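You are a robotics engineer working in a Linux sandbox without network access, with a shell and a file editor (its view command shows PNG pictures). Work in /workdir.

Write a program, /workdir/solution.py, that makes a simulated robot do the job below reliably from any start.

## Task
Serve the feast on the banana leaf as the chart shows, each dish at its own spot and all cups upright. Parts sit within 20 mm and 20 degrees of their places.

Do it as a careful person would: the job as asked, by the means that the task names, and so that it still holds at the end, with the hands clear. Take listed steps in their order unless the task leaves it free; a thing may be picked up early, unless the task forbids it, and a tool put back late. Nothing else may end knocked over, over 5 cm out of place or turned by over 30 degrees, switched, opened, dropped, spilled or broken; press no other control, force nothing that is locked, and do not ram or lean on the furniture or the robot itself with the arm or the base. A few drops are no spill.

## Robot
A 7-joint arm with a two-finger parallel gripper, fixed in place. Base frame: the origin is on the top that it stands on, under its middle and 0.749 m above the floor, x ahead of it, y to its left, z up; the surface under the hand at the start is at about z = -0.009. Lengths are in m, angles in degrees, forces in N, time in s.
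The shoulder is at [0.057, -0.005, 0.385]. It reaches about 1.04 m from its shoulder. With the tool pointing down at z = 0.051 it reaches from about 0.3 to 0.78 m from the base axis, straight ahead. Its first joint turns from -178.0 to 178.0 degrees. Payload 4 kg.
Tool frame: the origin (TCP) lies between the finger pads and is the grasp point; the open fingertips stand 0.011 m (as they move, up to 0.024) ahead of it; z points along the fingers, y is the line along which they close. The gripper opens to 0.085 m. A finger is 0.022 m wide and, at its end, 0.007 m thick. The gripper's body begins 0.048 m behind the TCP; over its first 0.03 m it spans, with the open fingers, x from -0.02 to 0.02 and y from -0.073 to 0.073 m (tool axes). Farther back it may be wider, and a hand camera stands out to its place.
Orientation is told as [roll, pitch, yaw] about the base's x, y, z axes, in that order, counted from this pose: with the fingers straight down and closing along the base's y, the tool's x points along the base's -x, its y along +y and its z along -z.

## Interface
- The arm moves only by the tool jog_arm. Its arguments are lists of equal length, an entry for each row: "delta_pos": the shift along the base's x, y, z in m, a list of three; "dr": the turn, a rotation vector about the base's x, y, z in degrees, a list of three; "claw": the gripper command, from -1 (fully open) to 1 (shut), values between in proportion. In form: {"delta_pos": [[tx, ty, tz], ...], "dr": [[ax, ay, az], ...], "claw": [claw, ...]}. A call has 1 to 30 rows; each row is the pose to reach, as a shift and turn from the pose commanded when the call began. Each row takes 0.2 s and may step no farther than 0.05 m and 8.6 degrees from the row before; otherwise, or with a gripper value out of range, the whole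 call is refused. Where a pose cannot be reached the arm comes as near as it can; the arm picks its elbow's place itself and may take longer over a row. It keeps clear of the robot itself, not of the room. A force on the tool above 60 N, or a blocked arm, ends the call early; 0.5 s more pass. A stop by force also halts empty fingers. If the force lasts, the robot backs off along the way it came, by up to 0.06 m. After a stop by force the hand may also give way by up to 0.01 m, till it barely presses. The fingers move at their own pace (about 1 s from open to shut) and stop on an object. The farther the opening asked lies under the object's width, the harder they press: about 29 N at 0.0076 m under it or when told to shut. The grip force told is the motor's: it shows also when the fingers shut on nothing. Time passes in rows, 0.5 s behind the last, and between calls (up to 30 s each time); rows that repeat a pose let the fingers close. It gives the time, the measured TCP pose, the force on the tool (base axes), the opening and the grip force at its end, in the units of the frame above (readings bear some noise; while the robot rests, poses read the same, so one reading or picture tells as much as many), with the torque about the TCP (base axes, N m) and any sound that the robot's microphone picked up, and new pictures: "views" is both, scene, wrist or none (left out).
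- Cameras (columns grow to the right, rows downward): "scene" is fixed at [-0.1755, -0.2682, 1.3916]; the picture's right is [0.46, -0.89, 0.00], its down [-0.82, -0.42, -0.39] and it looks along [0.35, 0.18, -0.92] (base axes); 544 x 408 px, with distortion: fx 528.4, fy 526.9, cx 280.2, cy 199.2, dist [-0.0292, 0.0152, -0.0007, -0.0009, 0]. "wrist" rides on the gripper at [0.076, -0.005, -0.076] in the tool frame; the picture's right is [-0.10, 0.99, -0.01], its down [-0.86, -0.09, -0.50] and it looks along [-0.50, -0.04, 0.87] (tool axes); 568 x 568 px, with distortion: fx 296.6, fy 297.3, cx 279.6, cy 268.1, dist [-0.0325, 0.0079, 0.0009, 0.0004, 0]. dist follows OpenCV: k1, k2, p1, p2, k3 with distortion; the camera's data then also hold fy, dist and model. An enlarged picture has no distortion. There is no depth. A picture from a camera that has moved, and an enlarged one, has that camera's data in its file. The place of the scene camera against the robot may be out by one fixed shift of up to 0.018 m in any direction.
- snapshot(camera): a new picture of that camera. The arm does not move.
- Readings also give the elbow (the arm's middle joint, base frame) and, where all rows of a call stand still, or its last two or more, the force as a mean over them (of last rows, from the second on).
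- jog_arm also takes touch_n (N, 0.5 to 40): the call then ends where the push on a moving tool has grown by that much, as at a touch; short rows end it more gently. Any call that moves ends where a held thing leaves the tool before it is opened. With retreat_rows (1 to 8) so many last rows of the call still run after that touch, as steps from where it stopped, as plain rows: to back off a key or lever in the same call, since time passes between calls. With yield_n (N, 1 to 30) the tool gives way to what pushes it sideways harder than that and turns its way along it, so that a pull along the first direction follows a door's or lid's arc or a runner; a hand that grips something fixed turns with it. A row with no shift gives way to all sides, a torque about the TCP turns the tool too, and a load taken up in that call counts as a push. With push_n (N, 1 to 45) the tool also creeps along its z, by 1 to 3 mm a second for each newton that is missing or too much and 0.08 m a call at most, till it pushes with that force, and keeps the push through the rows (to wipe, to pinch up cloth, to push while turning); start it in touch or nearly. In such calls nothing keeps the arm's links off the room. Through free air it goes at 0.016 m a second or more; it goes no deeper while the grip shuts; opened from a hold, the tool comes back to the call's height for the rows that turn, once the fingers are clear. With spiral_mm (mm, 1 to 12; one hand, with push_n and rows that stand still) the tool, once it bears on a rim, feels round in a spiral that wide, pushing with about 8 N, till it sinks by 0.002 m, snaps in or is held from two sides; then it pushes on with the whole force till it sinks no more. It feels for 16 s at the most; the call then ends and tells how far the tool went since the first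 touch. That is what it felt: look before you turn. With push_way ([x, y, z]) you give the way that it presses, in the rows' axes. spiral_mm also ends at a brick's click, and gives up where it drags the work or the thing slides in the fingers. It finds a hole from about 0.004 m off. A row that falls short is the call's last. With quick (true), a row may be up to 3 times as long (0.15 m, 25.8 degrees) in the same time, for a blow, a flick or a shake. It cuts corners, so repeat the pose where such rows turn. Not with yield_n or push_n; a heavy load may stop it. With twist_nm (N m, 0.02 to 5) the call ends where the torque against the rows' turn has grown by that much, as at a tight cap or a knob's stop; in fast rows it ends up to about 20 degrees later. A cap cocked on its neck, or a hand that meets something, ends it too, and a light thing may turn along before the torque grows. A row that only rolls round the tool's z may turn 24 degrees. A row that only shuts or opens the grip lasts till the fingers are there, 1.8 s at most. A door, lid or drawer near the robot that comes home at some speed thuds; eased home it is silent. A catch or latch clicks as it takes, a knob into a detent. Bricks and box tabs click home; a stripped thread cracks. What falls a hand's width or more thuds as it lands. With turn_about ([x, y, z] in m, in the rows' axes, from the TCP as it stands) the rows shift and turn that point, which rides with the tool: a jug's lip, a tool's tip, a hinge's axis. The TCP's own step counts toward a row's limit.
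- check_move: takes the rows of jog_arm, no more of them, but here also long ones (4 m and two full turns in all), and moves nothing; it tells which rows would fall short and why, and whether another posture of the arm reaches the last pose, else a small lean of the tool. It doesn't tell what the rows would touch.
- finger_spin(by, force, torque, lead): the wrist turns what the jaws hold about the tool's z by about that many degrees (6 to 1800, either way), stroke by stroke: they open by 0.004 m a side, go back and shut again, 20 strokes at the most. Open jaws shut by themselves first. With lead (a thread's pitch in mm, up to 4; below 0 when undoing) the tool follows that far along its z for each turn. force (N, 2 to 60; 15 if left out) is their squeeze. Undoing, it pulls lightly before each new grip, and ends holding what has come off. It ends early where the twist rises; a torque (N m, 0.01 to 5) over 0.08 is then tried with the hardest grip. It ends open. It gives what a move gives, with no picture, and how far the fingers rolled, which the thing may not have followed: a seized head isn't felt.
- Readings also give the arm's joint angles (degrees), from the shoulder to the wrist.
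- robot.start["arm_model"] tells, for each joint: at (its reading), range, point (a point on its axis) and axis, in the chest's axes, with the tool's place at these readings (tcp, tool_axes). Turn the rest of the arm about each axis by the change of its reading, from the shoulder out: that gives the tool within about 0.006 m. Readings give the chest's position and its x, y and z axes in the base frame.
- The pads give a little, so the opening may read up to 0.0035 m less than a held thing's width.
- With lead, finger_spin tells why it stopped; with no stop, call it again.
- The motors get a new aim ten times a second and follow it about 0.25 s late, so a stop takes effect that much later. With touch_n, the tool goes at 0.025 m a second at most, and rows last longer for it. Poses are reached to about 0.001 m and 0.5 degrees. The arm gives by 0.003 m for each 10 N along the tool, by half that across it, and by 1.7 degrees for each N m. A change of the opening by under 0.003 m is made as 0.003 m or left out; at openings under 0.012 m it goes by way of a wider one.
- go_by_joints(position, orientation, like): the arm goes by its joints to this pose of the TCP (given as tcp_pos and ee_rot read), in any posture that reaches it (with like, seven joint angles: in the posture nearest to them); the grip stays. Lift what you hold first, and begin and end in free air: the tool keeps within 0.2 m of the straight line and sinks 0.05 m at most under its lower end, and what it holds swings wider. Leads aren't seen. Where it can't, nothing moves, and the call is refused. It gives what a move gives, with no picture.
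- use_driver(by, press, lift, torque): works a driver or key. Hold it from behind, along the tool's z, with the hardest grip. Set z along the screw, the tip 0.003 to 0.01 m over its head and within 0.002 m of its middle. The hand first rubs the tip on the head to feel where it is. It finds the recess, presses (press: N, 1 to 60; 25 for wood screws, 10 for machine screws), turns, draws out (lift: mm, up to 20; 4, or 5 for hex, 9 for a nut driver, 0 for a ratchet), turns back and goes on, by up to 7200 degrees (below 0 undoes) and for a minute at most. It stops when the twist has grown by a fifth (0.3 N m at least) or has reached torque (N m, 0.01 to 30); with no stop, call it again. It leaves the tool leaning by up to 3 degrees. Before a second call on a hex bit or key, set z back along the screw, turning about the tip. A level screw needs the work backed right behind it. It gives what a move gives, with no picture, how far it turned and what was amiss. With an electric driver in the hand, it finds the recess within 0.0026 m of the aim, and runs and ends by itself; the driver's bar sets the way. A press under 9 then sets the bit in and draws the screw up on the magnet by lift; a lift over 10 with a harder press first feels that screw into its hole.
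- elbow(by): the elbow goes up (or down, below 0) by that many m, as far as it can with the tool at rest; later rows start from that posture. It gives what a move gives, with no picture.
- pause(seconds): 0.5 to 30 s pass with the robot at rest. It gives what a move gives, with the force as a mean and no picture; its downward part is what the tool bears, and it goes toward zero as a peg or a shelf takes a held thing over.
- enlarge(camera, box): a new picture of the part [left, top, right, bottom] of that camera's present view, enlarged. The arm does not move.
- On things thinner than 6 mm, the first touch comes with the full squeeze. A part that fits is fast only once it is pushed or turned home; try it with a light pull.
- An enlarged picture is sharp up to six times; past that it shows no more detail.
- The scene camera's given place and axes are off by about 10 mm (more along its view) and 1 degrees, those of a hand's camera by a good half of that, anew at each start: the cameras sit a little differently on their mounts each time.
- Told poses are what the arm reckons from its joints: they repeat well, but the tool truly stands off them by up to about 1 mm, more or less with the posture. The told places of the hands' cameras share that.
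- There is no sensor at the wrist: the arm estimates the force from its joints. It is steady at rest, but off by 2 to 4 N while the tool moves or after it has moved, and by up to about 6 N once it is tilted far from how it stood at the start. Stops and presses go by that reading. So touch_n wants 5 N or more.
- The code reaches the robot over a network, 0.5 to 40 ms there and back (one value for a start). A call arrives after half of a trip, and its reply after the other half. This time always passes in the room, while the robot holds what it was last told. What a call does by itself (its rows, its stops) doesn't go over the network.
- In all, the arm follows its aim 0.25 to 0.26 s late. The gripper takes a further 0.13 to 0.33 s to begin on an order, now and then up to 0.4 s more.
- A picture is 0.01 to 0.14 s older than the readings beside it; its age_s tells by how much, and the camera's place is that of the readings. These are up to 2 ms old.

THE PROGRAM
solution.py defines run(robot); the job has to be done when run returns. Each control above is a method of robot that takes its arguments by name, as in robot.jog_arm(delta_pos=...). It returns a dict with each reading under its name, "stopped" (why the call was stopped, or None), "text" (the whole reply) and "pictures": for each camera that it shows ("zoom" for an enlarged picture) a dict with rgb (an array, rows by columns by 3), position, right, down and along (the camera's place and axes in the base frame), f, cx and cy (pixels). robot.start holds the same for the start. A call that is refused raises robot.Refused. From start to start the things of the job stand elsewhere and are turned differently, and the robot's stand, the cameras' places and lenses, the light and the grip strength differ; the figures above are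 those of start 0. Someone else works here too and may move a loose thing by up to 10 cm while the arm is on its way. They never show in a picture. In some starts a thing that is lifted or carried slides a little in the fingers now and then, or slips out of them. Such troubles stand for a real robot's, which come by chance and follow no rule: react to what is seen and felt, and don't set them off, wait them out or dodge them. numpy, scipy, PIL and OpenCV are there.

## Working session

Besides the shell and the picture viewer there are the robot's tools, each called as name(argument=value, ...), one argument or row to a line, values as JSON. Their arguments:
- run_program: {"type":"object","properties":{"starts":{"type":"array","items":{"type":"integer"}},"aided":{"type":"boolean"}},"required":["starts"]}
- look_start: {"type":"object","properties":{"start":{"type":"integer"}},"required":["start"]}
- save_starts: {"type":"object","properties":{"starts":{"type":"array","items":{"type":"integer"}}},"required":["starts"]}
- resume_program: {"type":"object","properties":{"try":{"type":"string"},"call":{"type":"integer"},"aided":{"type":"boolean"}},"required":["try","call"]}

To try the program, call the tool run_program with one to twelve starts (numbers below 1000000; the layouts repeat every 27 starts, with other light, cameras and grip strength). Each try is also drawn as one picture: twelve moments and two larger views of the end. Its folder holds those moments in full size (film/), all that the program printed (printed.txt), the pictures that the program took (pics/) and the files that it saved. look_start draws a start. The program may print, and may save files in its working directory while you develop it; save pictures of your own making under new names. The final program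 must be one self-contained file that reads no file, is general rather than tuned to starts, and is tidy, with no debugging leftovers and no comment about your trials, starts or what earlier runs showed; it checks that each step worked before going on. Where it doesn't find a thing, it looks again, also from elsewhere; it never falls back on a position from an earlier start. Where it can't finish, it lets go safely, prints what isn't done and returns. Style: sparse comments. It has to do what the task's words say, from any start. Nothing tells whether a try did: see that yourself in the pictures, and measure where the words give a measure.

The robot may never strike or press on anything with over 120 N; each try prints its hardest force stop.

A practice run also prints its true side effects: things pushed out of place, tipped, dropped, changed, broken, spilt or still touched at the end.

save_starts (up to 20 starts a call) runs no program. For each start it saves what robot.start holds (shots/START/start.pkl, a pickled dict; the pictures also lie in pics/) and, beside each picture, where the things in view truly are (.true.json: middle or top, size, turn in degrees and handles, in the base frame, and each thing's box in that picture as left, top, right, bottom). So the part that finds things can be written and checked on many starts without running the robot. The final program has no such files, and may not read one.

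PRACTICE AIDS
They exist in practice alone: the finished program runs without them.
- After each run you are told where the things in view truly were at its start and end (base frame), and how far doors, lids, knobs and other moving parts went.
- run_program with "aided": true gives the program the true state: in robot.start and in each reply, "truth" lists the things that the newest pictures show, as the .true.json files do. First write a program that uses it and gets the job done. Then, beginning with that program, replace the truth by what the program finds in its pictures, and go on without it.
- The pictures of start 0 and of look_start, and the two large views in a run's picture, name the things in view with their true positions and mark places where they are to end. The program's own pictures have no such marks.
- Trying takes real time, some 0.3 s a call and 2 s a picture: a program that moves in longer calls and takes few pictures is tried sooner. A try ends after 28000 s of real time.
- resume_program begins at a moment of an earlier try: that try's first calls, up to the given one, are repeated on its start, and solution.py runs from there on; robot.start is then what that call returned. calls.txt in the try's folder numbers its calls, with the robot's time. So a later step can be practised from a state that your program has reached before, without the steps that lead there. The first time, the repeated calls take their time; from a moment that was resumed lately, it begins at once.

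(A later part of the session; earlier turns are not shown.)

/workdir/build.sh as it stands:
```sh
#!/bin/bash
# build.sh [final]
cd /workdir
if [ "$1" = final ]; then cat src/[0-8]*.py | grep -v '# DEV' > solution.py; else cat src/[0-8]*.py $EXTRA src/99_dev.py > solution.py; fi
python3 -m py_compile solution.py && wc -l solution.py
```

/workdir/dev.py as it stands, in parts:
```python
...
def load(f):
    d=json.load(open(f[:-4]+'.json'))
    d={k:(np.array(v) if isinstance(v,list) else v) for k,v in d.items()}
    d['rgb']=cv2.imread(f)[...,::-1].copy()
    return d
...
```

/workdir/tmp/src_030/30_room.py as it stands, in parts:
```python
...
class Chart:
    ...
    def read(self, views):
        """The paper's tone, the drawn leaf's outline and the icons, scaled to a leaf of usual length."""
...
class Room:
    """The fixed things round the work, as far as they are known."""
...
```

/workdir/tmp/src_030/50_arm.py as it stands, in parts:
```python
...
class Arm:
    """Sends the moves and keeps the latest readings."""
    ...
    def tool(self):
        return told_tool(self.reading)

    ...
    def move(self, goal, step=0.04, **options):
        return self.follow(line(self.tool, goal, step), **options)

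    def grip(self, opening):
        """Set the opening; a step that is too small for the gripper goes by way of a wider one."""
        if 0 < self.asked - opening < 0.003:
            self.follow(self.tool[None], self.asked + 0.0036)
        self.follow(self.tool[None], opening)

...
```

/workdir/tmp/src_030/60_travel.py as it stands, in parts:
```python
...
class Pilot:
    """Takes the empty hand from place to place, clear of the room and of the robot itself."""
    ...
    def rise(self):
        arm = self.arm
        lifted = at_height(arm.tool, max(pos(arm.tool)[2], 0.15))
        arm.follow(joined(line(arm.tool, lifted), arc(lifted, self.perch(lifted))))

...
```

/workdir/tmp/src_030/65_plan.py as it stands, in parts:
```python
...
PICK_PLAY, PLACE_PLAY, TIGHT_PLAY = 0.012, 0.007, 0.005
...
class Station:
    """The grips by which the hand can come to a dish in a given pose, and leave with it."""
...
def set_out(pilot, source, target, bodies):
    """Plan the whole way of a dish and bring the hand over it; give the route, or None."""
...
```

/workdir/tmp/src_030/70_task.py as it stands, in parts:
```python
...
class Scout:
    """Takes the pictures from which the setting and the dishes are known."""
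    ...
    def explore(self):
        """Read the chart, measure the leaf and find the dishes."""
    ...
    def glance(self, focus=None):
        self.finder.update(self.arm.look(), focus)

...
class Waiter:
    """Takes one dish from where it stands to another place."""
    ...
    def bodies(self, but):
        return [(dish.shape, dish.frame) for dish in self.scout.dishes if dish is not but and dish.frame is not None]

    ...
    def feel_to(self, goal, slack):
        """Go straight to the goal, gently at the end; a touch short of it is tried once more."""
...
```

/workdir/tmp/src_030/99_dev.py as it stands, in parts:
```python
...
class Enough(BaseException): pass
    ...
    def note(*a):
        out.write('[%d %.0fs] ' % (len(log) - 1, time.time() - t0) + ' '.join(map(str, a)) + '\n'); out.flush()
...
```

View /workdir/tmp/t.png

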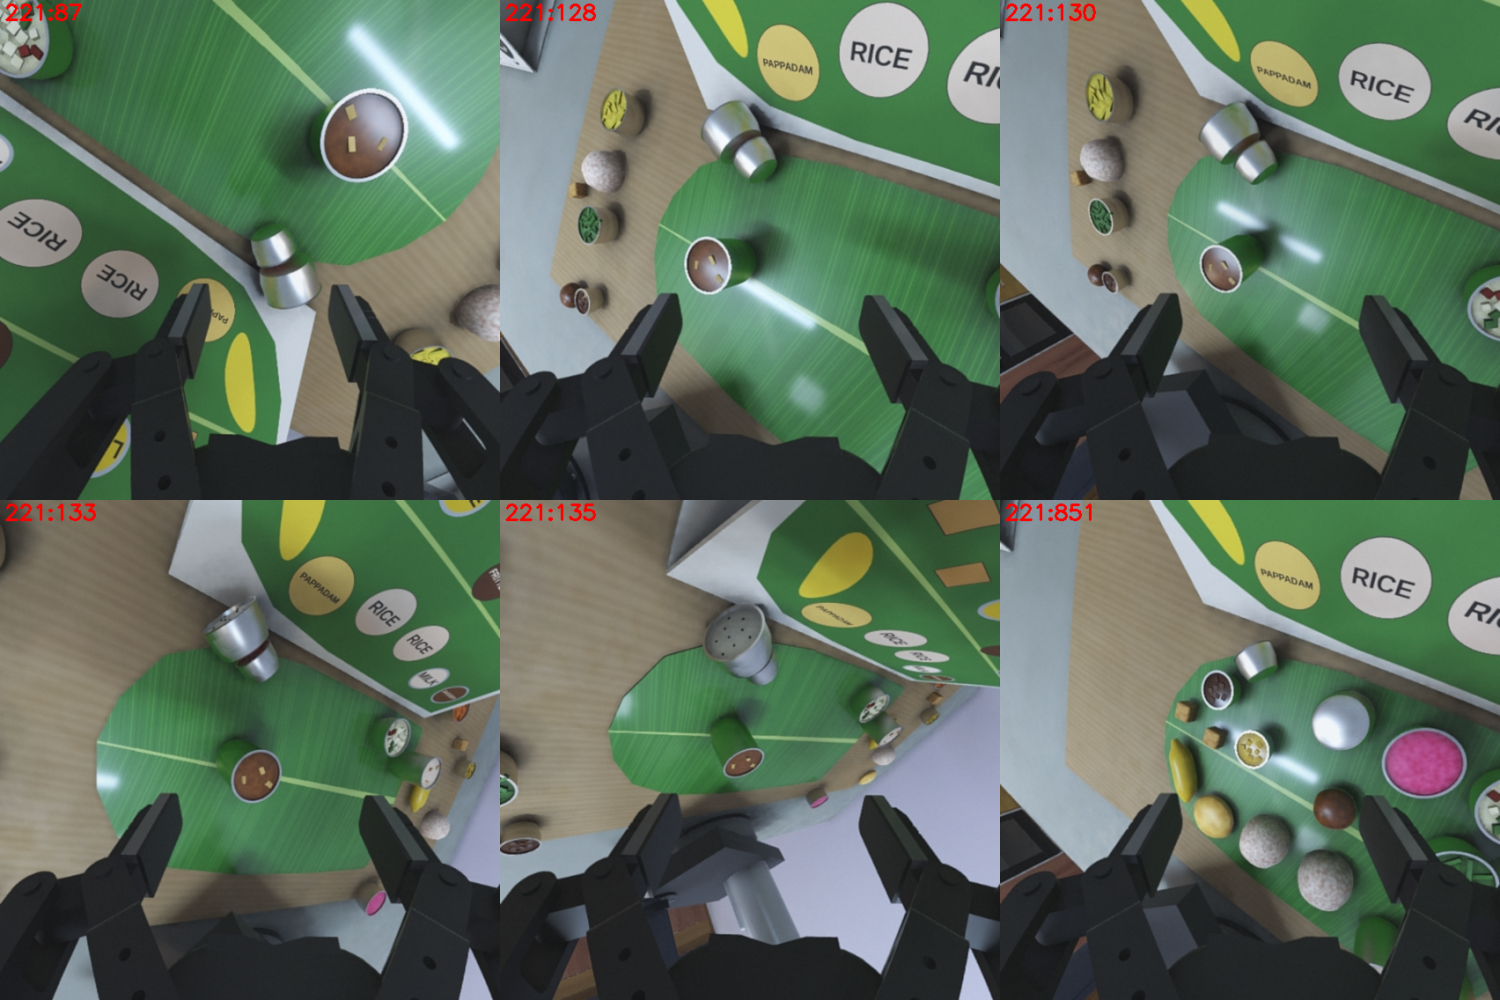

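```bash
cd /workdir
python3 - <<'EOF'
import pickle,glob,re,numpy as np
L=pickle.load(open('runs/030_start240/log.pkl','rb'))
for k in range(102,116):
    n,kw,r=L[k];print(k,r['t'],len(kw.get('claw',[])),round((1-kw['claw'][-1])/2*85,1) if 'claw' in kw else n,r['gripper_width'],r['gripper_force'],r['ft_force'],r['tcp_pos'],(r['stopped'] or '')[:40],[t['centre'] for t in r.get('truth') or [] if 'mound' in t['name']][:1])
print()
from collections import defaultdict
R=defaultdict(list)
for run in sorted(glob.glob('runs/02[6-9]_*')+glob.glob('runs/030_*')):
    L=pickle.load(open(run+'/log.pkl','rb'))
    for k,name,w in re.findall(r'\[(\d+) \d+s\] held ([a-z ]+) (0\.\d+)',open(run+'/dev.txt').read()):
        k=int(k);j=k
        while len(L[j][1].get('claw',[]))==1: j-=1
        R[name].append((run[5:8]+run[-3:],float(w)*1000,[(round(r['gripper_width']*1000-float(w)*1000,1),r['gripper_force']) for _,_,r in L[j+1:k+2]]))
for n in ('rice','pappadam','banana','fritter'):
    print(n,len(R[n]))
    for run,w,s in R[n]:
        if len(s)>4 or (n!='fritter' and (min(f for _,f in s[1:])<5)): print('   ',run,s[:7])
print([s for _,_,s in R['rice'][:8]])
EOF
```

```text
102 306.2 1 66.9 0.0668 0.0 [-0.1, 0.9, 1.1] [0.3562, 0.1642, 0.1016]  [[0.355, 0.164, 0.022]]
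103 307.8 1 66.9 0.0668 0.2 [0.3, 1.3, 1.0] [0.3566, 0.1643, 0.1016]  [[0.355, 0.164, 0.022]]
104 311.9 18 66.9 0.0668 0.0 [-0.3, 0.9, 0.7] [0.3556, 0.164, 0.0271]  [[0.355, 0.164, 0.022]]
105 313.9 1 48.4 0.0435 42.3 [-0.9, 0.3, 4.8] [0.3557, 0.164, 0.0282]  [[0.355, 0.164, 0.022]]
106 314.6 1 48.4 0.0488 0.0 [-0.6, 0.7, 0.2] [0.3557, 0.1638, 0.0268] stopped in row 1: the held thing left th [[0.355, 0.164, 0.022]]
107 315.4 1 48.4 0.0485 0.0 [-0.7, 0.7, 0.2] [0.3557, 0.1639, 0.0269]  [[0.355, 0.164, 0.022]]
108 316.1 1 48.4 0.0488 0.3 [-0.6, 0.7, 0.3] [0.3557, 0.1639, 0.0269]  [[0.355, 0.164, 0.022]]
109 316.9 1 48.4 0.0488 0.1 [-0.6, 0.8, 0.2] [0.3557, 0.1638, 0.0269]  [[0.355, 0.164, 0.022]]
110 317.6 1 48.4 0.0485 0.1 [-0.7, 0.8, 0.3] [0.3557, 0.1639, 0.0269]  [[0.355, 0.164, 0.022]]
111 318.4 1 48.4 0.0488 0.4 [-0.7, 0.7, 0.2] [0.3557, 0.1638, 0.0269]  [[0.355, 0.164, 0.022]]
112 320.1 6 48.4 0.0488 0.6 [0.2, 0.8, 1.5] [0.2973, 0.1385, 0.0485]  [[0.314, 0.134, 0.022]]
113 322.5 9 48.4 0.0488 0.2 [-0.3, 1.1, 2.0] [0.2969, 0.1379, 0.0271]  [[0.312, 0.129, 0.022]]
114 324.0 1 61.9 0.0615 0.1 [-0.2, 1.1, 2.2] [0.297, 0.138, 0.0271]  [[0.312, 0.129, 0.022]]
115 325.8 6 61.9 0.0615 0.1 [-0.7, 0.9, 0.3] [0.2975, 0.138, 0.1029]  [[0.312, 0.129, 0.022]]

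rice 89
    026236 [(-4.0, 9.8), (-4.0, 9.9), (-5.5, 4.9)]
    028237 [(-4.4, 4.2), (-4.4, 4.3), (-4.4, 4.2)]
    029219 [(-5.6, 1.0), (-5.6, 1.5), (-5.6, 1.3)]
    029222 [(-6.7, 0.2), (-6.7, 0.1), (-6.7, 0.1), (-6.7, 0.0), (-6.7, 0.0), (-6.7, 0.1), (-6.7, 0.1)]
    029222 [(-6.3, 2.3), (-6.3, 2.1), (-6.3, 2.4)]
    030240 [(-11.4, 42.3), (-6.1, 0.0), (-6.4, 0.0), (-6.1, 0.3), (-6.1, 0.1), (-6.4, 0.1), (-6.1, 0.4)]
    030240 [(-6.1, 1.6), (-6.1, 1.9), (-6.1, 0.8)]
pappadam 48
    027226 [(-3.9, 13.8), (-3.9, 13.5), (-7.3, 0.1)]
    028242 [(-4.8, 4.3), (-4.8, 5.5), (-4.8, 4.4)]
    030226 [(-7.3, 0.7), (-7.3, 1.4), (-7.3, 0.6)]
banana 53
fritter 50
    026240 [(-1.6, 0.2), (-1.6, 0.0), (-1.6, 0.3), (-1.6, 0.1), (-1.6, 0.1), (-1.6, 0.1), (-1.6, 0.1)]
    026241 [(-1.2, 0.1), (-1.2, 0.2), (-1.2, 0.1), (-1.2, 0.4), (-1.2, 0.1)]
    027224 [(-1.3, 0.1), (-1.3, 0.1), (-1.3, 0.2), (-1.3, 0.1), (-1.3, 0.0), (-1.3, 0.1), (-1.3, 0.2)]
    028237 [(-1.6, 0.4), (-1.6, 0.1), (-1.6, 0.1), (-1.6, 0.5), (-1.6, 0.0)]
    029219 [(-1.9, 0.2), (-1.9, 0.0), (-1.9, 0.2), (-1.9, 0.2), (-1.9, 0.6), (-1.9, 0.4)]
    030217 [(-1.7, 1.2), (-1.7, 0.3), (-1.7, 0.3), (-1.7, 0.5), (-1.7, 0.3)]
    030225 [(-1.8, 1.1), (-1.8, 0.2), (-1.8, 0.1), (-1.8, 0.4), (-1.8, 0.2)]
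    030232 [(-1.5, 0.1), (-1.5, 0.0), (-1.5, 0.1), (-1.5, 0.0), (-1.5, 0.1), (-1.5, 0.1), (-1.5, 0.0)]
    030240 [(-1.6, 0.0), (-1.6, 0.0), (-1.6, 0.1), (-1.6, 0.1), (-1.6, 0.1), (-1.6, 0.2), (-1.6, 0.5)]
[[(-4.3, 7.0), (-4.3, 6.4), (-4.3, 6.7)], [(-4.3, 8.8), (-4.3, 9.0), (-4.3, 9.1)], [(-3.1, 13.5), (-3.1, 13.4), (-3.1, 13.6)], [(-3.7, 11.4), (-3.7, 10.7), (-3.7, 10.7)], [(-2.4, 14.0), (-2.4, 14.4), (-2.4, 14.5)], [(-3.0, 12.1), (-3.0, 12.5), (-3.0, 11.7)], [(-4.7, 9.1), (-4.7, 10.3), (-4.7, 9.3)], [(-4.9, 8.7), (-4.9, 8.3), (-4.9, 8.2)]]
```

```bash
cd /workdir && cat > gs.py <<'EOF'
import pickle,glob,re,sys,numpy as np
from collections import defaultdict
R=defaultdict(list)
for run in sorted(r for p in sys.argv[1:] for r in glob.glob('runs/%s_*'%p)):
    L=pickle.load(open(run+'/log.pkl','rb'));txt=open(run+'/dev.txt').read()
    for m in re.finditer(r'\[(\d+) \d+s\] held ([a-z ]+) (0\.\d+)',txt):
        k,name,w=m.groups();k=int(k);j=k
        tries=re.findall(r'--- (?:serve|park\?) [a-z ]+ (\w+)',txt[:m.start()])[-1]
        while len(L[j][1].get('claw',[]))==1: j-=1
        ask=(1-L[j+1][1]['claw'][-1])/2*85
        R[name].append((round(L[j+2][2]['gripper_width']*1000-ask,1),L[j+2][2]['gripper_force'],run[-3:]+('' if tries=='0' else '*')))
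for n in ('rice','pappadam','banana','fritter'):
    print(n,' '.join('%s/%.0f:%s'%x for x in sorted(R[n])))
EOF
python3 gs.py '02[6-9]' 030; ls runs/029_start222; cat runs/029_start2{19,22}/printed.txt | head
```

```text
rice -0.2/0:222* 0.2/2:222* 0.2/10:222 0.4/0:240 0.4/2:240* 0.9/2:219* 0.9/8:222 0.9/10:222 1.3/10:222 1.5/7:241 1.5/11:240 1.6/8:229 1.7/8:222 1.7/8:222* 1.8/10:229 1.9/10:230 1.9/12:238 2.0/6:219 2.0/7:219 2.0/8:217 2.0/10:240 2.1/4:237 2.1/7:232* 2.1/8:228 2.1/11:240 2.2/5:218 2.2/5:218 2.2/6:217 2.2/7:217 2.2/8:221 2.2/9:217 2.2/10:228 2.2/16:226 2.3/6:242 2.3/6:242 2.3/8:219* 2.3/8:236 2.3/8:219 2.3/9:217 2.3/12:238 2.4/6:219 2.4/12:230 2.4/17:223 2.5/10:236 2.5/10:232 2.5/10:232 2.5/10:232* 2.5/12:220 2.5/12:234 2.5/14:224 2.6/10:239 2.6/11:239 2.7/6:235 2.7/8:233 2.7/12:241 2.7/14:234 2.8/10:220 2.8/11:225 2.8/11:241 2.8/11:241 2.8/12:231 2.9/6:237 2.9/7:232 2.9/9:232 2.9/10:220 2.9/12:228 3.0/6:235 3.0/7:235 3.0/7:232 3.0/8:221 3.0/9:232 3.0/9:233 3.0/9:221 3.0/10:221 3.0/13:226 3.0/14:226 3.0/16:226 3.0/16:228 3.1/10:217 3.1/12:225 3.2/10:220 3.2/15:231 3.3/23:223 3.4/9:235 3.4/13:225 3.4/13:225 3.4/17:224 3.5/12:227 4.1/14:227
pappadam -0.3/1:226* 2.1/11:240 2.2/6:242 2.2/14:240* 2.5/13:226* 2.5/14:230 2.6/8:223 2.6/20:222* 2.8/14:229 2.9/9:239 3.1/7:219 3.1/10:220 3.1/11:225 3.1/11:225 3.1/12:228 3.1/14:226 3.1/14:226 3.1/19:234 3.2/10:241 3.2/11:227 3.2/12:228 3.2/14:220 3.3/7:218 3.3/10:241 3.3/15:224 3.4/8:221 3.4/8:219 3.4/9:217 3.4/14:238 3.4/15:240 3.4/22:222* 3.5/9:221 3.5/15:228* 3.5/18:231 3.6/10:232* 3.7/14:236 3.8/9:217 3.8/11:217 3.8/22:222* 3.8/23:222 3.8/23:222 3.9/12:233 4.0/9:235 4.3/9:235 4.4/17:232 4.6/10:237 4.6/18:232 4.7/16:232
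banana 1.8/12:222* 2.1/10:232 2.3/16:224 2.4/12:240* 2.4/18:240* 2.4/18:240 2.5/15:241 2.6/8:232* 2.6/9:232 2.7/9:232 2.7/9:233 2.8/15:226* 2.8/20:226 2.9/12:219 2.9/13:223 2.9/18:240 3.0/13:219 3.0/16:239 3.0/18:241 3.0/21:222* 3.0/22:222 3.0/23:222 3.0/23:222 3.1/12:242 3.2/13:225* 3.2/13:225 3.2/14:225 3.2/17:228 3.2/23:230 3.3/7:237 3.3/14:226* 3.3/17:220 3.3/19:228* 3.3/20:226 3.3/21:228 3.3/22:231 3.4/8:218 3.4/9:235 3.4/11:217 3.4/12:217 3.4/13:217 3.5/9:235 3.5/14:225* 3.5/15:225* 3.6/20:234 3.6/32:229 3.7/17:220 3.7/19:236 3.7/22:238 3.9/18:225* 4.2/15:221 4.2/18:227 4.6/15:221
fritter -1.3/1:219 -1.1/2:232 -0.6/3:220 -0.1/1:231 -0.0/0:219 0.0/0:240 0.1/0:222* 0.1/0:225 0.1/0:228 0.1/0:217 0.1/0:222 0.1/0:222 0.1/0:225* 0.1/0:218 0.1/0:222* 0.1/0:235 0.1/1:222* 0.1/1:222 0.1/1:230 0.1/1:226 0.1/1:234 0.1/1:239 0.1/1:226 0.1/1:229 0.1/1:221 0.1/1:228 0.2/0:217 0.2/0:219* 0.2/1:220 0.2/1:217 0.3/0:240 0.3/0:240* 0.3/0:237 0.3/0:238 0.3/0:241 0.3/0:223 0.3/1:221 0.3/1:242 0.4/0:232* 0.4/0:232 0.4/0:236 0.4/1:225 0.4/1:227 0.5/1:235* 0.6/0:224* 0.6/1:224 0.7/0:241 0.8/1:235 0.8/1:233 0.9/1:232
calls.txt
dev.txt
film
film.png
first.pkl
log.pkl
pics
printed.txt
solution.py
Not served: pumpkin, pappadam.
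DEV call limit
```

```bash
cd /workdir && cat tmp/x6.py; for r in runs/025_*; do echo $r; grep -v "travel\|found\|route\|feel\|check\|chart" $r/dev.txt | grep -v fritter | cut -c1-260 | head -6; done; grep -h "held rice" runs/030_start222/dev.txt runs/027_start223/dev.txt;  grep -h "held curd\|held avial" runs/030_start222/dev.txt runs/027_start223/dev.txt
```

```text
def run(robot):
    import pickle
    scout = Scout(Pilot(Arm(robot), Room())); arm, pilot = scout.arm, scout.pilot; waiter = Waiter(scout)
    rng = np.random.default_rng(int(robot.start['pictures']['wrist']['f'] * 1000))
    rd = lambda: (round(arm.opening * 1000, 1), arm.squeeze, 'S' if arm.reading['stopped'] else '')
    def pause(s=0.5): arm.reading = robot.pause(seconds=s); return rd()
    out = []
    for dish in scout.dishes:
        if dish.lost or not dish.shape.is_soft: continue
        st = Station(pilot, dish.shape, dish.frame, PICK_PLAY)
        route = set_out(pilot, st, st, waiter.bodies(dish))
        if route is None: continue
        scout.glance(dish)
        if dish.lost: continue
        mend = dish.frame @ np.linalg.inv(st.frame)
        start, hover = mend @ st.tool[route.take], mend @ st.hover(route.take)
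        if arm.move(hover) and arm.move(start, 0.005, touch_n=8):
            under = 0.0018 if dish.name == 'fritter' else rng.uniform(0.005, 0.0095) + 0.0015 * (dish.name == 'pappadam')
            arm.grip(dish.shape.width + 0.003); arm.grip(dish.shape.width - under)
            R = [rd(), pause(), pause()]
            arm.move(shifted(start, 0.02 * Z), 0.012); R += [rd(), pause(3)]
            arm.reading = robot.jog_arm(**arm.rows(arm.tool[None]), views='wrist')
            t = min(arm.reading['truth'], key=lambda t: norm(np.array(t['centre']) - pos(dish.frame)))
            arm.move(start, 0.004); R += [rd()]
            arm.grip(st.opening); arm.grip(dish.shape.width - under); R += [rd(), pause()]
            print(dish.name, t['name'][-6:], 'tilt %d nom %.1f ask %.1f' % (np.degrees(st.tilt[route.take]), dish.shape.width * 1000, arm.asked * 1000), ' '.join('%s/%s%s' % r for r in R), 'up %.0f' % (1000 * (t['centre'][2] - pos(dish.frame)[2])))
        arm.grip(st.opening); arm.move(hover)
    pilot.rise()
runs/025_start216
[132 307s] end cpu 28.451090739
runs/025_start218
[129 289s] end cpu 28.683350991
runs/025_start219
[127 284s] end cpu 28.46546694
runs/025_start220
[133 311s] end cpu 27.978109165
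runs/025_start221
[100 233s] TRAVEL STOPPED t: 226.8
tcp_pos: [0.4396, -0.2027, 0.3779]
ee_rot: [-0.1, -0.1, 179.8]
ft_force: [0.8, 1.0, 1.1]
ft_torque: [-0.21, 0.1, -0.09]
gripper_width: 0.0725
runs/025_start226
[126 292s] end cpu 28.958918482
[47 186s] held rice 0.0551 0.0486 0.0495 7.9
[58 213s] held rice 0.0551 0.0486 0.0499 9.8
[92 285s] held rice 0.0551 0.0486 0.0503 8.2
[83 319s] held rice 0.06 0.0535 0.0559 17.1
[239 696s] held rice 0.06 0.0535 0.0568 23.4
[125 367s] held curd 0.0497 0.0447 0.0484 24.0
[148 429s] held avial 0.0497 0.0447 0.0491 31.0
[468 1223s] held avial 0.0497 0.0447 0.0495 38.8
[513 1491s] held avial 0.0497 0.0447 0.0484 30.3
[110 386s] held curd 0.0542 0.0492 0.0529 25.7
[123 416s] held avial 0.0542 0.0492 0.0529 22.7
```

```bash
cd /workdir && grep -h "^rice" runs/025_*/printed.txt | cut -c1-170; python3 - <<'EOF'
import pickle,glob,re
for run in ['030_start222','027_start223','030_start240','028_start241','026_start229','026_start227','027_start224']:
    L=pickle.load(open('runs/'+run+'/log.pkl','rb'))
    T={}
    for _,_,r in L[:60]:
        for t in r.get('truth') or []: T.setdefault(t['name'],set()).add(tuple(t['size']))
    print(run[-3:],re.findall(r'held rice (\S+)',open('runs/'+run+'/dev.txt').read())[0],{k[:9]:v for k,v in T.items() if 'mound' in k or 'papp' in k or 'avial' in k})
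EOF
```

```text
rice  mound tilt 0 nom 56.3 ask 46.9 49.6/12.1 49.6/11.3 49.6/11.7 49.6/11.5 49.6/11.4 49.6/11.2 49.3/10.6 49.3/10.8 up 20
rice  mound tilt 0 nom 56.3 ask 47.8 50.5/11.6 50.5/12.0 50.5/11.8 50.5/11.4 50.5/11.2 50.5/12.1 49.9/12.5 49.9/12.3 up 18
rice  mound tilt 0 nom 53.1 ask 46.7 49.6/6.1 49.6/5.8 49.6/6.0 49.6/5.7 49.6/5.7 49.6/5.4 49.6/6.1 49.6/6.6 up 20
rice  mound tilt 0 nom 53.1 ask 44.0 48.0/9.5 48.0/9.4 48.0/9.0 48.0/9.3 48.0/9.3 48.0/9.2 47.5/8.5 47.5/8.9 up 20
rice  mound tilt 0 nom 58.0 ask 48.6 52.9/15.4 52.9/15.8 52.9/15.8 52.9/16.1 52.9/16.2 52.9/16.1 52.9/15.6 52.9/16.0 up 19
rice  mound tilt 0 nom 58.0 ask 51.8 54.0/7.2 54.4/8.2 54.4/7.9 54.0/7.9 54.0/7.8 54.0/7.3 54.0/8.3 54.0/8.1 up 20
rice  mound tilt 14 nom 52.4 ask 46.1 49.2/9.9 49.2/9.8 49.2/9.9 49.2/9.8 49.2/10.2 49.2/10.0 49.2/10.0 49.2/10.3 up 21
rice  mound tilt 0 nom 52.4 ask 47.1 50.0/7.2 50.0/7.2 50.0/7.3 49.6/7.3 49.6/7.2 50.0/7.6 50.0/7.4 50.0/7.4 up 20
rice  mound tilt 0 nom 58.2 ask 50.1 54.4/14.0 54.4/14.5 54.4/14.5 54.4/14.1 54.4/14.6 54.4/14.6 54.4/13.9 54.4/13.7 up 19
rice  mound tilt 0 nom 58.2 ask 49.9 53.6/12.4 53.6/12.9 53.6/13.0 55.2/10.7 53.6/12.2 53.6/12.5 53.1/13.0 53.1/13.3 up 18
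rice  mound tilt 0 nom 51.8 ask 42.3 46.0/25.0 46.0/25.3 46.0/25.4 46.0/25.3 46.0/25.0 46.0/25.2 46.0/26.0 46.0/26.1 up 20
rice  mound tilt 0 nom 51.8 ask 45.4 47.6/8.7 47.6/9.6 47.6/9.8 47.6/9.7 47.6/9.1 47.6/10.4 47.3/12.3S 47.3/10.3 up 20
222 0.0551 {'avial cup': {(0.05, 0.05, 0.029)}, 'red rice ': {(0.055, 0.055, 0.036)}, 'small pap': {(0.057, 0.057, 0.019)}}
223 0.06 {'avial cup': {(0.054, 0.054, 0.032)}, 'red rice ': {(0.06, 0.06, 0.04)}, 'small pap': {(0.062, 0.062, 0.02)}}
240 0.0549 {'avial cup': {(0.049, 0.049, 0.029)}, 'red rice ': {(0.055, 0.055, 0.036)}, 'small pap': {(0.056, 0.056, 0.019)}}
241 0.0574 {'avial cup': {(0.052, 0.052, 0.031)}, 'red rice ': {(0.057, 0.057, 0.038)}, 'small pap': {(0.059, 0.059, 0.019)}}
229 0.0566 {'avial cup': {(0.051, 0.051, 0.03)}, 'red rice ': {(0.057, 0.057, 0.037)}, 'small pap': {(0.059, 0.059, 0.019)}}
227 0.0573 {'avial cup': {(0.052, 0.052, 0.031)}, 'red rice ': {(0.057, 0.057, 0.038)}, 'small pap': {(0.059, 0.059, 0.019)}}
224 0.058 {'avial cup': {(0.053, 0.053, 0.031)}, 'red rice ': {(0.058, 0.058, 0.038)}, 'small pap': {(0.06, 0.06, 0.02)}}
```

```bash
cd /workdir && cat > tmp/x8.py <<'EOF'


def run(robot):
    scout = Scout(Pilot(Arm(robot), Room())); arm, pilot = scout.arm, scout.pilot; waiter = Waiter(scout)
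    scout.explore()
    for dish in scout.dishes:
        if dish.lost or dish.name not in ('rice', 'pappadam', 'banana'): continue
        st = Station(pilot, dish.shape, dish.frame, PICK_PLAY)
        route = set_out(pilot, st, st, waiter.bodies(dish))
        if route is None: continue
        scout.glance(dish)
        if dish.lost: continue
        mend = dish.frame @ np.linalg.inv(st.frame)
        start, hover = mend @ st.tool[route.take], mend @ st.hover(route.take)
        o = []
        if arm.move(hover) and waiter.feel_to(start, 0.003):
            for under in (6.5, 8, 8, 9, 9, 10, 11, 12, 13.5, 15, 17):
                arm.grip(st.opening); arm.grip(dish.shape.width - under / 1000); first = arm.squeeze; arm.grip(arm.asked)
                o.append('%g:%.1f/%.0f/%.0f' % (under, 1000 * (arm.opening - arm.asked), first, arm.squeeze))
        note('EXP', dish.name[:4], *o)
        arm.grip(st.opening); arm.move(hover)
    pilot.rise()
EOF
EXTRA=tmp/x8.py ./build.sh
```

```text
2047 solution.py
```

run_program(
  starts=[222,223,240,229],
  aided=true,
)

```text
start 222: the program ran to its end; ended at 350 s after 198 calls; force stops 0; side effects: sadya rice0 broken; sadya rice1 broken; sadya pappadam broken; sadya banana broken; picture: runs/031_start222/film.png
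truly, at the start (base frame, m): thoran cup middle [0.425, 0.088, 0.02], turned 123.0 degrees; curd relish cup middle [0.614, 0.121, 0.019], turned -109.0 degrees; beetroot relish cup middle [0.254, -0.461, 0.019], turned -124.0 degrees; avial cup middle [0.57, 0.016, 0.019], turned -138.0 degrees; fried bean cup middle [0.072, -0.338, 0.019], turned 62.0 degrees; pumpkin curry cup middle [0.048, -0.175, 0.019], turned 118.0 degrees; ginger pickle cup middle [0.509, 0.114, 0.016], turned -69.0 degrees; mango pickle cup middle [0.155, -0.222, 0.018], turned -119.0 degrees; lime pickle cup middle [0.472, 0.263, 0.016], turned 123.0 degrees; jaggery payasam tumbler middle [0.619, 0.184, 0.031], turned -146.0 degrees; milk payasam tumbler middle [0.276, -0.306, 0.033], turned 57.0 degrees; red rice mound middle [0.344, -0.041, 0.024], turned -45.0 degrees; red rice mound middle [0.425, -0.076, 0.024], turned -22.0 degrees; small pappadam middle [0.076, -0.466, 0.013], turned -129.0 degrees; rice fritter middle [0.173, -0.395, 0.018], turned 110.0 degrees; jaggery banana chunk middle [0.681, 0.121, 0.013], turned 81.0 degrees
truly, at the end (base frame, m): thoran cup middle [0.425, 0.089, 0.02], turned 123.0 degrees; curd relish cup middle [0.614, 0.121, 0.019], turned -109.0 degrees; beetroot relish cup middle [0.254, -0.461, 0.019], turned -124.0 degrees; avial cup middle [0.57, 0.016, 0.019], turned -138.0 degrees; fried bean cup middle [0.072, -0.338, 0.019], turned 62.0 degrees; pumpkin curry cup middle [0.048, -0.175, 0.019], turned 118.0 degrees; ginger pickle cup middle [0.509, 0.114, 0.016], turned -69.0 degrees; mango pickle cup middle [0.155, -0.222, 0.018], turned -119.0 degrees; lime pickle cup middle [0.472, 0.263, 0.016], turned 123.0 degrees; jaggery payasam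 tumbler middle [0.619, 0.184, 0.031], turned -146.0 degrees; milk payasam tumbler middle [0.276, -0.306, 0.033], turned 57.0 degrees; red rice mound middle [0.344, -0.041, 0.024], turned -45.0 degrees; red rice mound middle [0.424, -0.076, 0.024], turned -20.0 degrees; small pappadam middle [0.077, -0.467, 0.013], turned -130.0 degrees; rice fritter middle [0.173, -0.395, 0.018], turned 110.0 degrees; jaggery banana chunk middle [0.681, 0.121, 0.013], turned 81.0 degrees

start 223: the program ran to its end; ended at 347 s after 201 calls; force stops 0; side effects: sadya pappadam broken; sadya banana broken; picture: runs/031_start223/film.png
truly, at the start (base frame, m): thoran cup middle [0.179, -0.213, 0.02], turned -36.0 degrees; curd relish cup middle [0.712, 0.078, 0.02], turned 48.0 degrees; beetroot relish cup middle [0.232, -0.06, 0.022], turned 59.0 degrees; avial cup middle [0.169, -0.122, 0.02], turned 55.0 degrees; fried bean cup middle [0.642, 0.145, 0.02], turned 38.0 degrees; pumpkin curry cup middle [0.781, 0.135, 0.02], turned 63.0 degrees; ginger pickle cup middle [0.642, 0.336, 0.017], turned -44.0 degrees; mango pickle cup middle [0.31, -0.099, 0.019], turned -154.0 degrees; lime pickle cup middle [0.728, 0.262, 0.017], turned -156.0 degrees; jaggery payasam tumbler middle [0.858, 0.163, 0.034], turned -165.0 degrees; milk payasam tumbler middle [0.293, -0.418, 0.034], turned 51.0 degrees; red rice mound middle [0.655, 0.0, 0.026], turned -163.0 degrees; red rice mound middle [0.71, 0.182, 0.023], turned 134.0 degrees; small pappadam middle [0.351, -0.268, 0.016], turned 19.0 degrees; rice fritter middle [0.228, -0.282, 0.019], turned 20.0 degrees; jaggery banana chunk middle [0.59, 0.12, 0.015], turned 145.0 degrees
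truly, at the end (base frame, m): thoran cup middle [0.179, -0.213, 0.02], turned -36.0 degrees; curd relish cup middle [0.712, 0.078, 0.02], turned 48.0 degrees; beetroot relish cup middle [0.231, -0.06, 0.022], turned 59.0 degrees; avial cup middle [0.169, -0.122, 0.02], turned 55.0 degrees; fried bean cup middle [0.642, 0.145, 0.02], turned 38.0 degrees; pumpkin curry cup middle [0.781, 0.135, 0.02], turned 63.0 degrees; ginger pickle cup middle [0.642, 0.336, 0.017], turned -44.0 degrees; mango pickle cup middle [0.31, -0.099, 0.019], turned -154.0 degrees; lime pickle cup middle [0.728, 0.262, 0.017], turned -156.0 degrees; jaggery payasam tumbler middle [0.858, 0.163, 0.034], turned -165.0 degrees; milk payasam tumbler middle [0.293, -0.418, 0.034], turned 51.0 degrees; red rice mound middle [0.657, 0.001, 0.026], turned -165.0 degrees; red rice mound middle [0.713, 0.183, 0.023], turned 134.0 degrees; small pappadam middle [0.351, -0.27, 0.016], turned 18.0 degrees; rice fritter middle [0.228, -0.282, 0.019], turned 20.0 degrees; jaggery banana chunk middle [0.59, 0.12, 0.015], turned 145.0 degrees

start 240: the program ran to its end; ended at 411 s after 205 calls; force stops 0; side effects: sadya rice0 broken; sadya rice1 broken; sadya banana broken; picture: runs/031_start240/film.png
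truly, at the start (base frame, m): thoran cup middle [0.446, 0.41, 0.017], turned 151.0 degrees; curd relish cup middle [0.266, -0.231, 0.017], turned 147.0 degrees; beetroot relish cup middle [0.437, 0.514, 0.017], turned -172.0 degrees; avial cup middle [0.302, 0.361, 0.017], turned -35.0 degrees; fried bean cup middle [0.52, -0.125, 0.017], turned 32.0 degrees; pumpkin curry cup middle [0.208, -0.144, 0.017], turned 19.0 degrees; ginger pickle cup middle [0.183, 0.44, 0.014], turned 35.0 degrees; mango pickle cup middle [0.312, -0.095, 0.016], turned -41.0 degrees; lime pickle cup middle [0.459, -0.203, 0.014], turned -134.0 degrees; jaggery payasam tumbler middle [0.062, 0.501, 0.013], turned 95.0 degrees; milk payasam tumbler middle [0.442, -0.317, 0.03], turned 139.0 degrees; red rice mound middle [0.355, 0.164, 0.022], turned -26.0 degrees; red rice mound middle [0.412, 0.583, 0.015], turned 82.0 degrees; small pappadam middle [0.377, -0.351, 0.004], turned -117.0 degrees; rice fritter middle [0.368, 0.48, 0.016], turned 118.0 degrees; jaggery banana chunk middle [0.34, 0.306, 0.013], turned -174.0 degrees
truly, at the end (base frame, m): thoran cup middle [0.446, 0.41, 0.017], turned 151.0 degrees; curd relish cup middle [0.266, -0.231, 0.017], turned 147.0 degrees; beetroot relish cup middle [0.437, 0.514, 0.017], turned -172.0 degrees; avial cup middle [0.302, 0.361, 0.017], turned -35.0 degrees; fried bean cup middle [0.52, -0.125, 0.017], turned 32.0 degrees; pumpkin curry cup middle [0.208, -0.144, 0.017], turned 19.0 degrees; ginger pickle cup middle [0.183, 0.44, 0.014], turned 35.0 degrees; mango pickle cup middle [0.312, -0.095, 0.016], turned -41.0 degrees; lime pickle cup middle [0.459, -0.203, 0.014], turned -134.0 degrees; jaggery payasam tumbler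 middle [0.062, 0.501, 0.013], turned 95.0 degrees; milk payasam tumbler middle [0.442, -0.317, 0.03], turned 139.0 degrees; red rice mound middle [0.355, 0.165, 0.022], turned -30.0 degrees; red rice mound middle [0.412, 0.587, 0.014], turned 80.0 degrees; small pappadam middle [0.365, -0.358, 0.0], turned -102.0 degrees; rice fritter middle [0.368, 0.481, 0.016], turned 118.0 degrees; jaggery banana chunk middle [0.34, 0.307, 0.013], turned -174.0 degrees

start 229: the program ran to its end; ended at 336 s after 197 calls; force stops 0; side effects: sadya rice0 broken; sadya rice1 broken; picture: runs/031_start229/film.png
truly, at the start (base frame, m): thoran cup middle [0.285, 0.352, 0.018], turned 27.0 degrees; curd relish cup middle [0.216, 0.194, 0.018], turned -137.0 degrees; beetroot relish cup middle [0.274, 0.128, 0.018], turned 172.0 degrees; avial cup middle [0.772, -0.059, 0.018], turned 63.0 degrees; fried bean cup middle [0.586, -0.36, 0.006], turned -31.0 degrees; pumpkin curry cup middle [0.328, 0.215, 0.018], turned -165.0 degrees; ginger pickle cup middle [0.806, -0.185, 0.015], turned -16.0 degrees; mango pickle cup middle [0.157, 0.094, 0.015], turned -140.0 degrees; lime pickle cup middle [0.635, -0.208, 0.015], turned 7.0 degrees; jaggery payasam tumbler middle [0.239, 0.255, 0.031], turned -169.0 degrees; milk payasam tumbler middle [0.856, -0.099, 0.031], turned -3.0 degrees; red rice mound middle [0.388, 0.074, 0.023], turned -3.0 degrees; red rice mound middle [0.736, -0.229, 0.021], turned -28.0 degrees; small pappadam middle [0.883, -0.235, 0.004], turned -30.0 degrees; rice fritter middle [0.416, 0.2, 0.018], turned -119.0 degrees; jaggery banana chunk middle [0.31, 0.297, 0.011], turned -12.0 degrees
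truly, at the end (base frame, m): thoran cup middle [0.285, 0.352, 0.018], turned 27.0 degrees; curd relish cup middle [0.216, 0.194, 0.018], turned -137.0 degrees; beetroot relish cup middle [0.274, 0.128, 0.018], turned 172.0 degrees; avial cup middle [0.772, -0.059, 0.018], turned 63.0 degrees; fried bean cup middle [0.586, -0.36, 0.006], turned -31.0 degrees; pumpkin curry cup middle [0.328, 0.215, 0.018], turned -165.0 degrees; ginger pickle cup middle [0.806, -0.185, 0.015], turned -16.0 degrees; mango pickle cup middle [0.157, 0.094, 0.015], turned -140.0 degrees; lime pickle cup middle [0.635, -0.208, 0.015], turned 7.0 degrees; jaggery payasam tumbler middle [0.239, 0.255, 0.031], turned -169.0 degrees; milk payasam tumbler middle [0.856, -0.099, 0.031], turned -3.0 degrees; red rice mound middle [0.388, 0.074, 0.023], turned -2.0 degrees; red rice mound middle [0.737, -0.23, 0.021], turned -28.0 degrees; small pappadam middle [0.888, -0.239, 0.001], turned -21.0 degrees; rice fritter middle [0.416, 0.2, 0.018], turned -118.0 degrees; jaggery banana chunk middle [0.31, 0.297, 0.011], turned -12.0 degrees
```

```bash
cd /workdir && for r in runs/031_*; do echo ${r: -3}; grep EXP $r/dev.txt | cut -d' ' -f4-; done
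```

```text
222
rice 6.5:1.4/9/9 8:0.6/11/11 8:1.0/7/7 9:1.2/12/12 9:1.6/7/7 10:2.2/10/10 11:2.0/13/13 12:2.2/12/12 13.5:2.6/13/13 15:2.5/14/14 17:2.6/16/16
rice 6.5:0.6/12/5 8:1.4/8/8 8:1.4/8/8 9:0.0/12/11 9:1.2/4/5 10:0.6/0/0 11:0.5/0/0 12:0.7/0/0 13.5:0.2/1/0 15:1.0/0/3 17:-0.6/0/0
papp 6.5:3.1/19/19 8:4.2/31/32 8:4.2/28/28 9:4.8/39/39 9:4.8/38/38 10:5.5/44/44 11:6.5/47/46 12:5.9/54/48 13.5:7.4/46/48 15:7.0/59/52 17:8.2/67/53
bana 6.5:1.9/26/14 8:3.1/29/28 8:3.1/26/26 9:3.3/32/32 9:2.9/29/29 10:3.5/36/36 11:3.7/38/38 12:3.9/41/41 13.5:3.9/36/35 15:5.0/42/42 17:3.1/24/27
223
rice 6.5:2.3/26/16 8:3.5/22/22 8:3.5/21/23 9:4.2/29/28 9:4.2/28/29 10:4.6/37/36 11:5.3/40/40 12:6.3/48/40 13.5:7.5/61/61 15:9.0/61/61 17:10.5/60/60
rice 6.5:3.5/24/24 8:4.7/31/31 8:4.7/30/30 9:5.3/36/36 9:5.3/37/37 10:6.3/43/43 11:6.8/50/50 12:6.6/56/55 13.5:7.0/60/58 15:8.1/61/61 17:10.1/54/54
papp 6.5:2.4/6/7 8:1.2/15/15 8:5.9/11/1 9:2.5/8/8 9:2.2/14/7 10:2.6/10/10 11:2.5/12/12 12:2.8/12/13 13.5:3.4/18/17 15:3.2/14/14 17:3.4/20/21
bana 6.5:0.0/34/0 8:-0.5/0/1 8:-0.5/0/0 9:0.2/2/2 9:0.2/2/1 10:0.7/0/4 11:1.3/6/6 12:2.3/10/10 13.5:3.5/19/19 15:4.5/32/32 17:4.9/37/36
229
rice 6.5:1.8/9/9 8:2.2/12/12 8:1.8/13/12 9:-0.1/42/0 9:-0.1/0/0 10:0.3/0/0 11:-0.1/0/0 12:0.5/1/1 13.5:0.9/4/4 15:1.5/8/8 17:2.9/18/18
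rice 6.5:-0.2/27/1 8:0.2/0/0 8:0.2/0/0 9:0.4/0/0 9:0.4/1/0 10:-0.6/7/5 11:0.8/4/4 12:0.5/11/10 13.5:1.8/12/12 15:2.4/19/19 17:2.4/13/14
papp 6.5:3.7/19/19 8:4.7/32/31 8:4.7/34/34 9:5.3/40/39 9:5.3/40/40 10:5.8/47/47 11:6.4/53/53 12:6.7/64/44 13.5:6.9/63/60 15:8.4/69/69 17:10.4/64/63
bana 6.5:4.6/38/38 8:6.1/43/43 8:6.1/43/44 9:6.7/66/66 9:6.7/64/65 10:7.7/66/67 11:8.7/65/65 12:10.1/58/59 13.5:11.2/70/70 15:12.7/72/72 17:14.7/72/71
240
rice 6.5:1.7/13/13 8:2.0/14/13 8:2.0/12/11 9:1.7/15/15 9:2.2/11/12 10:2.5/14/14 11:2.2/16/16 12:2.7/16/16 13.5:2.7/20/20 15:2.7/22/22 17:2.7/24/24
rice 6.5:2.2/11/11 8:2.5/16/16 8:2.0/9/16 9:1.7/11/11 9:1.7/10/10 10:2.5/14/14 11:2.7/19/19 12:2.4/21/21 13.5:3.2/22/21 15:3.0/23/23 17:3.5/27/27
papp 6.5:3.0/15/14 8:3.8/20/20 8:3.8/19/19 9:1.8/7/7 9:1.8/10/9 10:2.6/14/13 11:3.1/16/16 12:3.3/25/25 13.5:0.0/2/1 15:0.8/2/1 17:0.3/1/1
bana 6.5:2.9/22/22 8:3.0/26/26 8:3.0/26/26 9:3.5/27/27 9:3.2/29/29 10:3.2/31/31 11:3.9/33/33 12:3.7/37/36 13.5:4.0/42/41 15:4.2/46/39 17:5.4/49/49
```

```bash
cd /workdir
ls tmp/x*.py; ls -d runs/02[0-4]_* | tr '\n' ' '; for f in tmp/x4.py; do cat $f; done; ls runs/023_start*/ | head -12
```

```text
tmp/x1.py
tmp/x2.py
tmp/x3.py
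tmp/x4.py
tmp/x5.py
tmp/x6.py
tmp/x7.py
tmp/x8.py
runs/020_start216 runs/020_start219 runs/021_start216 runs/021_start218 runs/021_start243 runs/022_start219 runs/023_start216 runs/023_start218 runs/023_start219 runs/024_start218 runs/024_start219 

def run(robot):
    import pickle, time
    global LIMIT; LIMIT = 10 ** 5
    arm = Arm(robot); room = Room(); room.clearance = lambda p: 1 + 0 * p[..., 0]; pilot = Pilot(arm, room)
    T = {t['name']: t for t in robot.start['truth']}
    pilot.rise()
    ban = 'small banana' in T
    t = T['small banana' if ban else 'rice fritter']; shape = Shape('spindle' if ban else 'ball', (0.075, 0.0255, 0.0253) if ban else t['size']); c = np.array(t['centre']); rng = np.random.default_rng(int(robot.start['pictures']['wrist']['f'] * 1000))
    yaw = bearing(c - PIVOT)
    if ban: y = np.radians(t['yaw']); yaw = y + np.round((yaw - y) / np.pi) * np.pi
    note(t)
    tool = pose(c, about(Z, yaw) @ DOWN) @ hold_on(shape, np.zeros(1))[0]
    pilot.travel(shifted(tool, 0.1 * Z)[None], opening=shape.width + 0.014)
    arm.move(tool, 0.01); up = shifted(tool, 0.026 * Z)
    rd = lambda: (arm.reading['t'], arm.opening * 1000, arm.squeeze, bool(arm.reading['stopped']), arm.reading['ft_force'][2])
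    def pause(): arm.reading = robot.pause(seconds=0.5); return rd()
    out = []; cw = shape.width * 1000 - 1; s, span = (4, 4.5) if ban else (0.5, 6)
    for k in range(230):
        d = rng.uniform(0.2, span * min(1, 0.4 + k / 40)); ask = cw - d; gap = rng.choice([3.3, 5, 10]); wedge = not ban and d < 4 and rng.random() < 0.3
        wide = max(ask + gap, cw + 1.2)
        arm.grip(wide / 1000); arm.move(up); arm.grip(ask / 1000); air = rd()
        if wedge:
            a = rd(); arm.move(tool, 0.005, touch_n=8)
        else:
            arm.grip(wide / 1000); arm.move(tool, 0.013); a = rd(); arm.grip(ask / 1000)
        R = [rd(), pause(), pause()]
        if any(r[3] for r in R) or np.ptp([r[2] for r in R]) > 2: R += [pause(), pause(), pause()]
        out.append((ask, d, wedge, air, a, R))
        w, f = R[-1][1], (R[-1][2] + R[-2][2]) / 2
        cw = min(cw + 0.1, 0.7 * cw + 0.3 * (w + f / s)) if f > 0.3 else min(cw, w + 0.3)
        if k % 10 == 9: pickle.dump(out, open('x.pkl', 'wb'))
        if cw < 17: break
    pickle.dump(out, open('x.pkl', 'wb'))
runs/023_start216/:
calls.txt
dev.txt
film
film.png
log.pkl
pics
printed.txt
solution.py
x.pkl

runs/023_start218/:
```

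```bash
cd /workdir && python3 - <<'EOF'
import pickle,glob,re
for run,which in (('229',1),('223',3),('223',0),('222',3),('222',1),('240',0)):
    L=pickle.load(open('runs/031_start%s/log.pkl'%run,'rb'))
    k=int(re.findall(r'\[(\d+) \d+s\] EXP',open('runs/031_start%s/dev.txt'%run).read())[which])-33
    print(run,which,' | '.join('%.1f %.1f>%.1f %.0f%s'%(L[j][2]['t']-L[j-1][2]['t'],(1-L[j][1]['claw'][-1])/2*85,L[j][2]['gripper_width']*1000,L[j][2]['gripper_force'],'S' if L[j][2]['stopped'] else '') for j in range(k,k+7)))
import numpy as np
D=[]
for run in glob.glob('runs/02[6-9]_*')+glob.glob('runs/030_*'):
    L=pickle.load(open(run+'/log.pkl','rb'))
    for k,name,w in re.findall(r'\[(\d+) \d+s\] held ([a-z ]+) (0\.\d+)',open(run+'/dev.txt').read()):
        j=int(k)
        while len(L[j][1].get('claw',[]))==1: j-=1
        a,b=L[j+1][2],L[j+2][2];ask=(1-L[j+1][1]['claw'][-1])/2*85
        if abs(a['gripper_width']-b['gripper_width'])>0.0007 or a['gripper_force']>b['gripper_force']+4: print(run[-3:],name[:5],'%.1f'%(a['t']-L[j][2]['t']),'%.1f/%.0f %.1f/%.0f'%(a['gripper_width']*1000-ask,a['gripper_force'],b['gripper_width']*1000-ask,b['gripper_force']),end='; ')
        D.append(a['t']-L[j][2]['t'])
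print(len(D),np.histogram(D,np.arange(0.65,2.6,0.1)))
EOF
```

```text
229 1 4.3 68.6>68.4 0 | 0.7 68.6>68.4 0 | 2.0 50.1>44.9 27 | 0.6 50.1>49.9 1S | 1.1 68.6>68.9 0 | 1.2 48.6>48.8 0 | 0.7 48.6>48.8 0
223 3 4.1 40.9>40.8 0 | 0.7 40.9>40.8 0 | 1.4 22.4>22.8 34 | 1.0 22.4>22.4 0S | 1.3 40.9>41.7 0 | 1.3 20.9>20.4 0 | 0.7 20.9>20.4 1
223 0 4.3 72.1>72.4 0 | 0.7 72.1>72.4 0 | 1.3 53.6>55.6 26 | 0.7 53.6>55.9 16 | 1.3 72.1>72.4 0 | 1.8 52.1>55.6 22 | 0.8 52.1>55.6 22
222 3 4.6 38.4>38.2 0 | 0.7 38.4>38.2 0 | 1.3 19.9>21.5 26 | 1.2 19.9>21.8 14 | 1.2 38.4>38.2 0 | 1.8 18.4>21.5 29 | 0.7 18.4>21.5 28
222 1 4.1 67.0>66.7 0 | 0.8 67.0>66.7 0 | 2.3 48.5>49.5 12S | 0.7 48.5>49.1 5 | 1.1 67.0>67.5 0 | 1.2 47.0>48.4 8 | 0.7 47.0>48.4 8
240 0 4.4 66.8>67.3 0 | 0.7 66.8>67.3 0 | 1.4 48.3>50.0 13 | 0.7 48.3>50.0 13 | 1.2 66.8>66.5 0 | 1.3 46.8>48.8 14 | 0.8 46.8>48.8 13
235 fritt 2.0 9.7/0 0.8/1; 235 fritt 1.1 -1.6/17 0.5/1; 225 fritt 1.1 -2.0/16 0.4/1; 237 rice 1.1 2.1/6 2.9/6; 241 rice 2.1 10.3/1 1.5/7; 240 rice 2.0 -4.9/42 0.4/0; 882 (array([  0,   0,   0,   0, 111,  37, 199,  68,  56,  67,  51, 185,  60,
        24,  14,   6,   2,   0,   2]), array([0.65, 0.75, 0.85, 0.95, 1.05, 1.15, 1.25, 1.35, 1.45, 1.55, 1.65,
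       1.75, 1.85, 1.95, 2.05, 2.15, 2.25, 2.35, 2.45, 2.55]))
```

```bash
cd /workdir && for f in 1 2 3 5; do echo "== x$f"; grep -n "mode\|kind\|choice\|touch_n\|yield\|quick\|sleep" tmp/x$f.py | cut -c1-210 | head -9; done; python3 - <<'EOF'
import pickle
L=pickle.load(open('runs/030_start240/log.pkl','rb'));print(L[105][2]['text'][:900]);print(L[106][2]['stopped'])
EOF
```

```text
== x1
23:                arm.move(tool, 0.004, touch_n=6)
== x2
19:        d = rng.uniform(0.1, 3); gap = rng.choice([3.2, 4.5, 7, 10, 15]); mode = rng.choice(['one', 'one', 'move', 'four']); wait = rng.random() < 0.3
21:        a = g(ask + gap, [(0, 0, 0.002 * (mode == 'move'))])
22:        if wait or mode == 'move': a = robot.pause(seconds=1.0)
23:        R = [a, g(ask, {'one': [(0, 0, 0)], 'move': [(0, 0, -0.002)], 'four': [(0, 0, 0)] * 4}[mode])]
25:        out.append((d, gap, mode, wait, ask, [(r['t'], r['gripper_width'] * 1000, r['gripper_force'], bool(r['stopped'])) for r in R]))
== x3
23:            ask = shape.width * 1000 - rng.choice([3, 5]); w0 = rng.uniform(50, 85)
31:            for _ in range(36): time.sleep(0.015); S.append(read())
== x5
t: 313.9
tcp_pos: [0.3557, 0.164, 0.0282]
ee_rot: [-0.2, 0.2, 134.9]
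ft_force: [-0.9, 0.3, 4.8]
mean force: [-0.38, 0.79, 1.25]
ft_torque: [-0.23, -0.11, -0.04]
gripper_width: 0.0435
gripper_force: 42.3
joint angles: [30.2, 50.6, 1.8, 127.3, -32.7, 2.3, -41.6]
elbow: [0.3439, 0.159, 0.6522]
joints allow a turn about the tool's z of: [180.0, -330.0]
chest position: [0.0, -0.0, 0.3848]
chest axes: [[1.0, 0.0, 0.0], [0.0, 1.0, 0.0], [0.0, 0.0, 1.0]]
stopped in row 1: the held thing left the tool; the commanded pose is now the measured one
```

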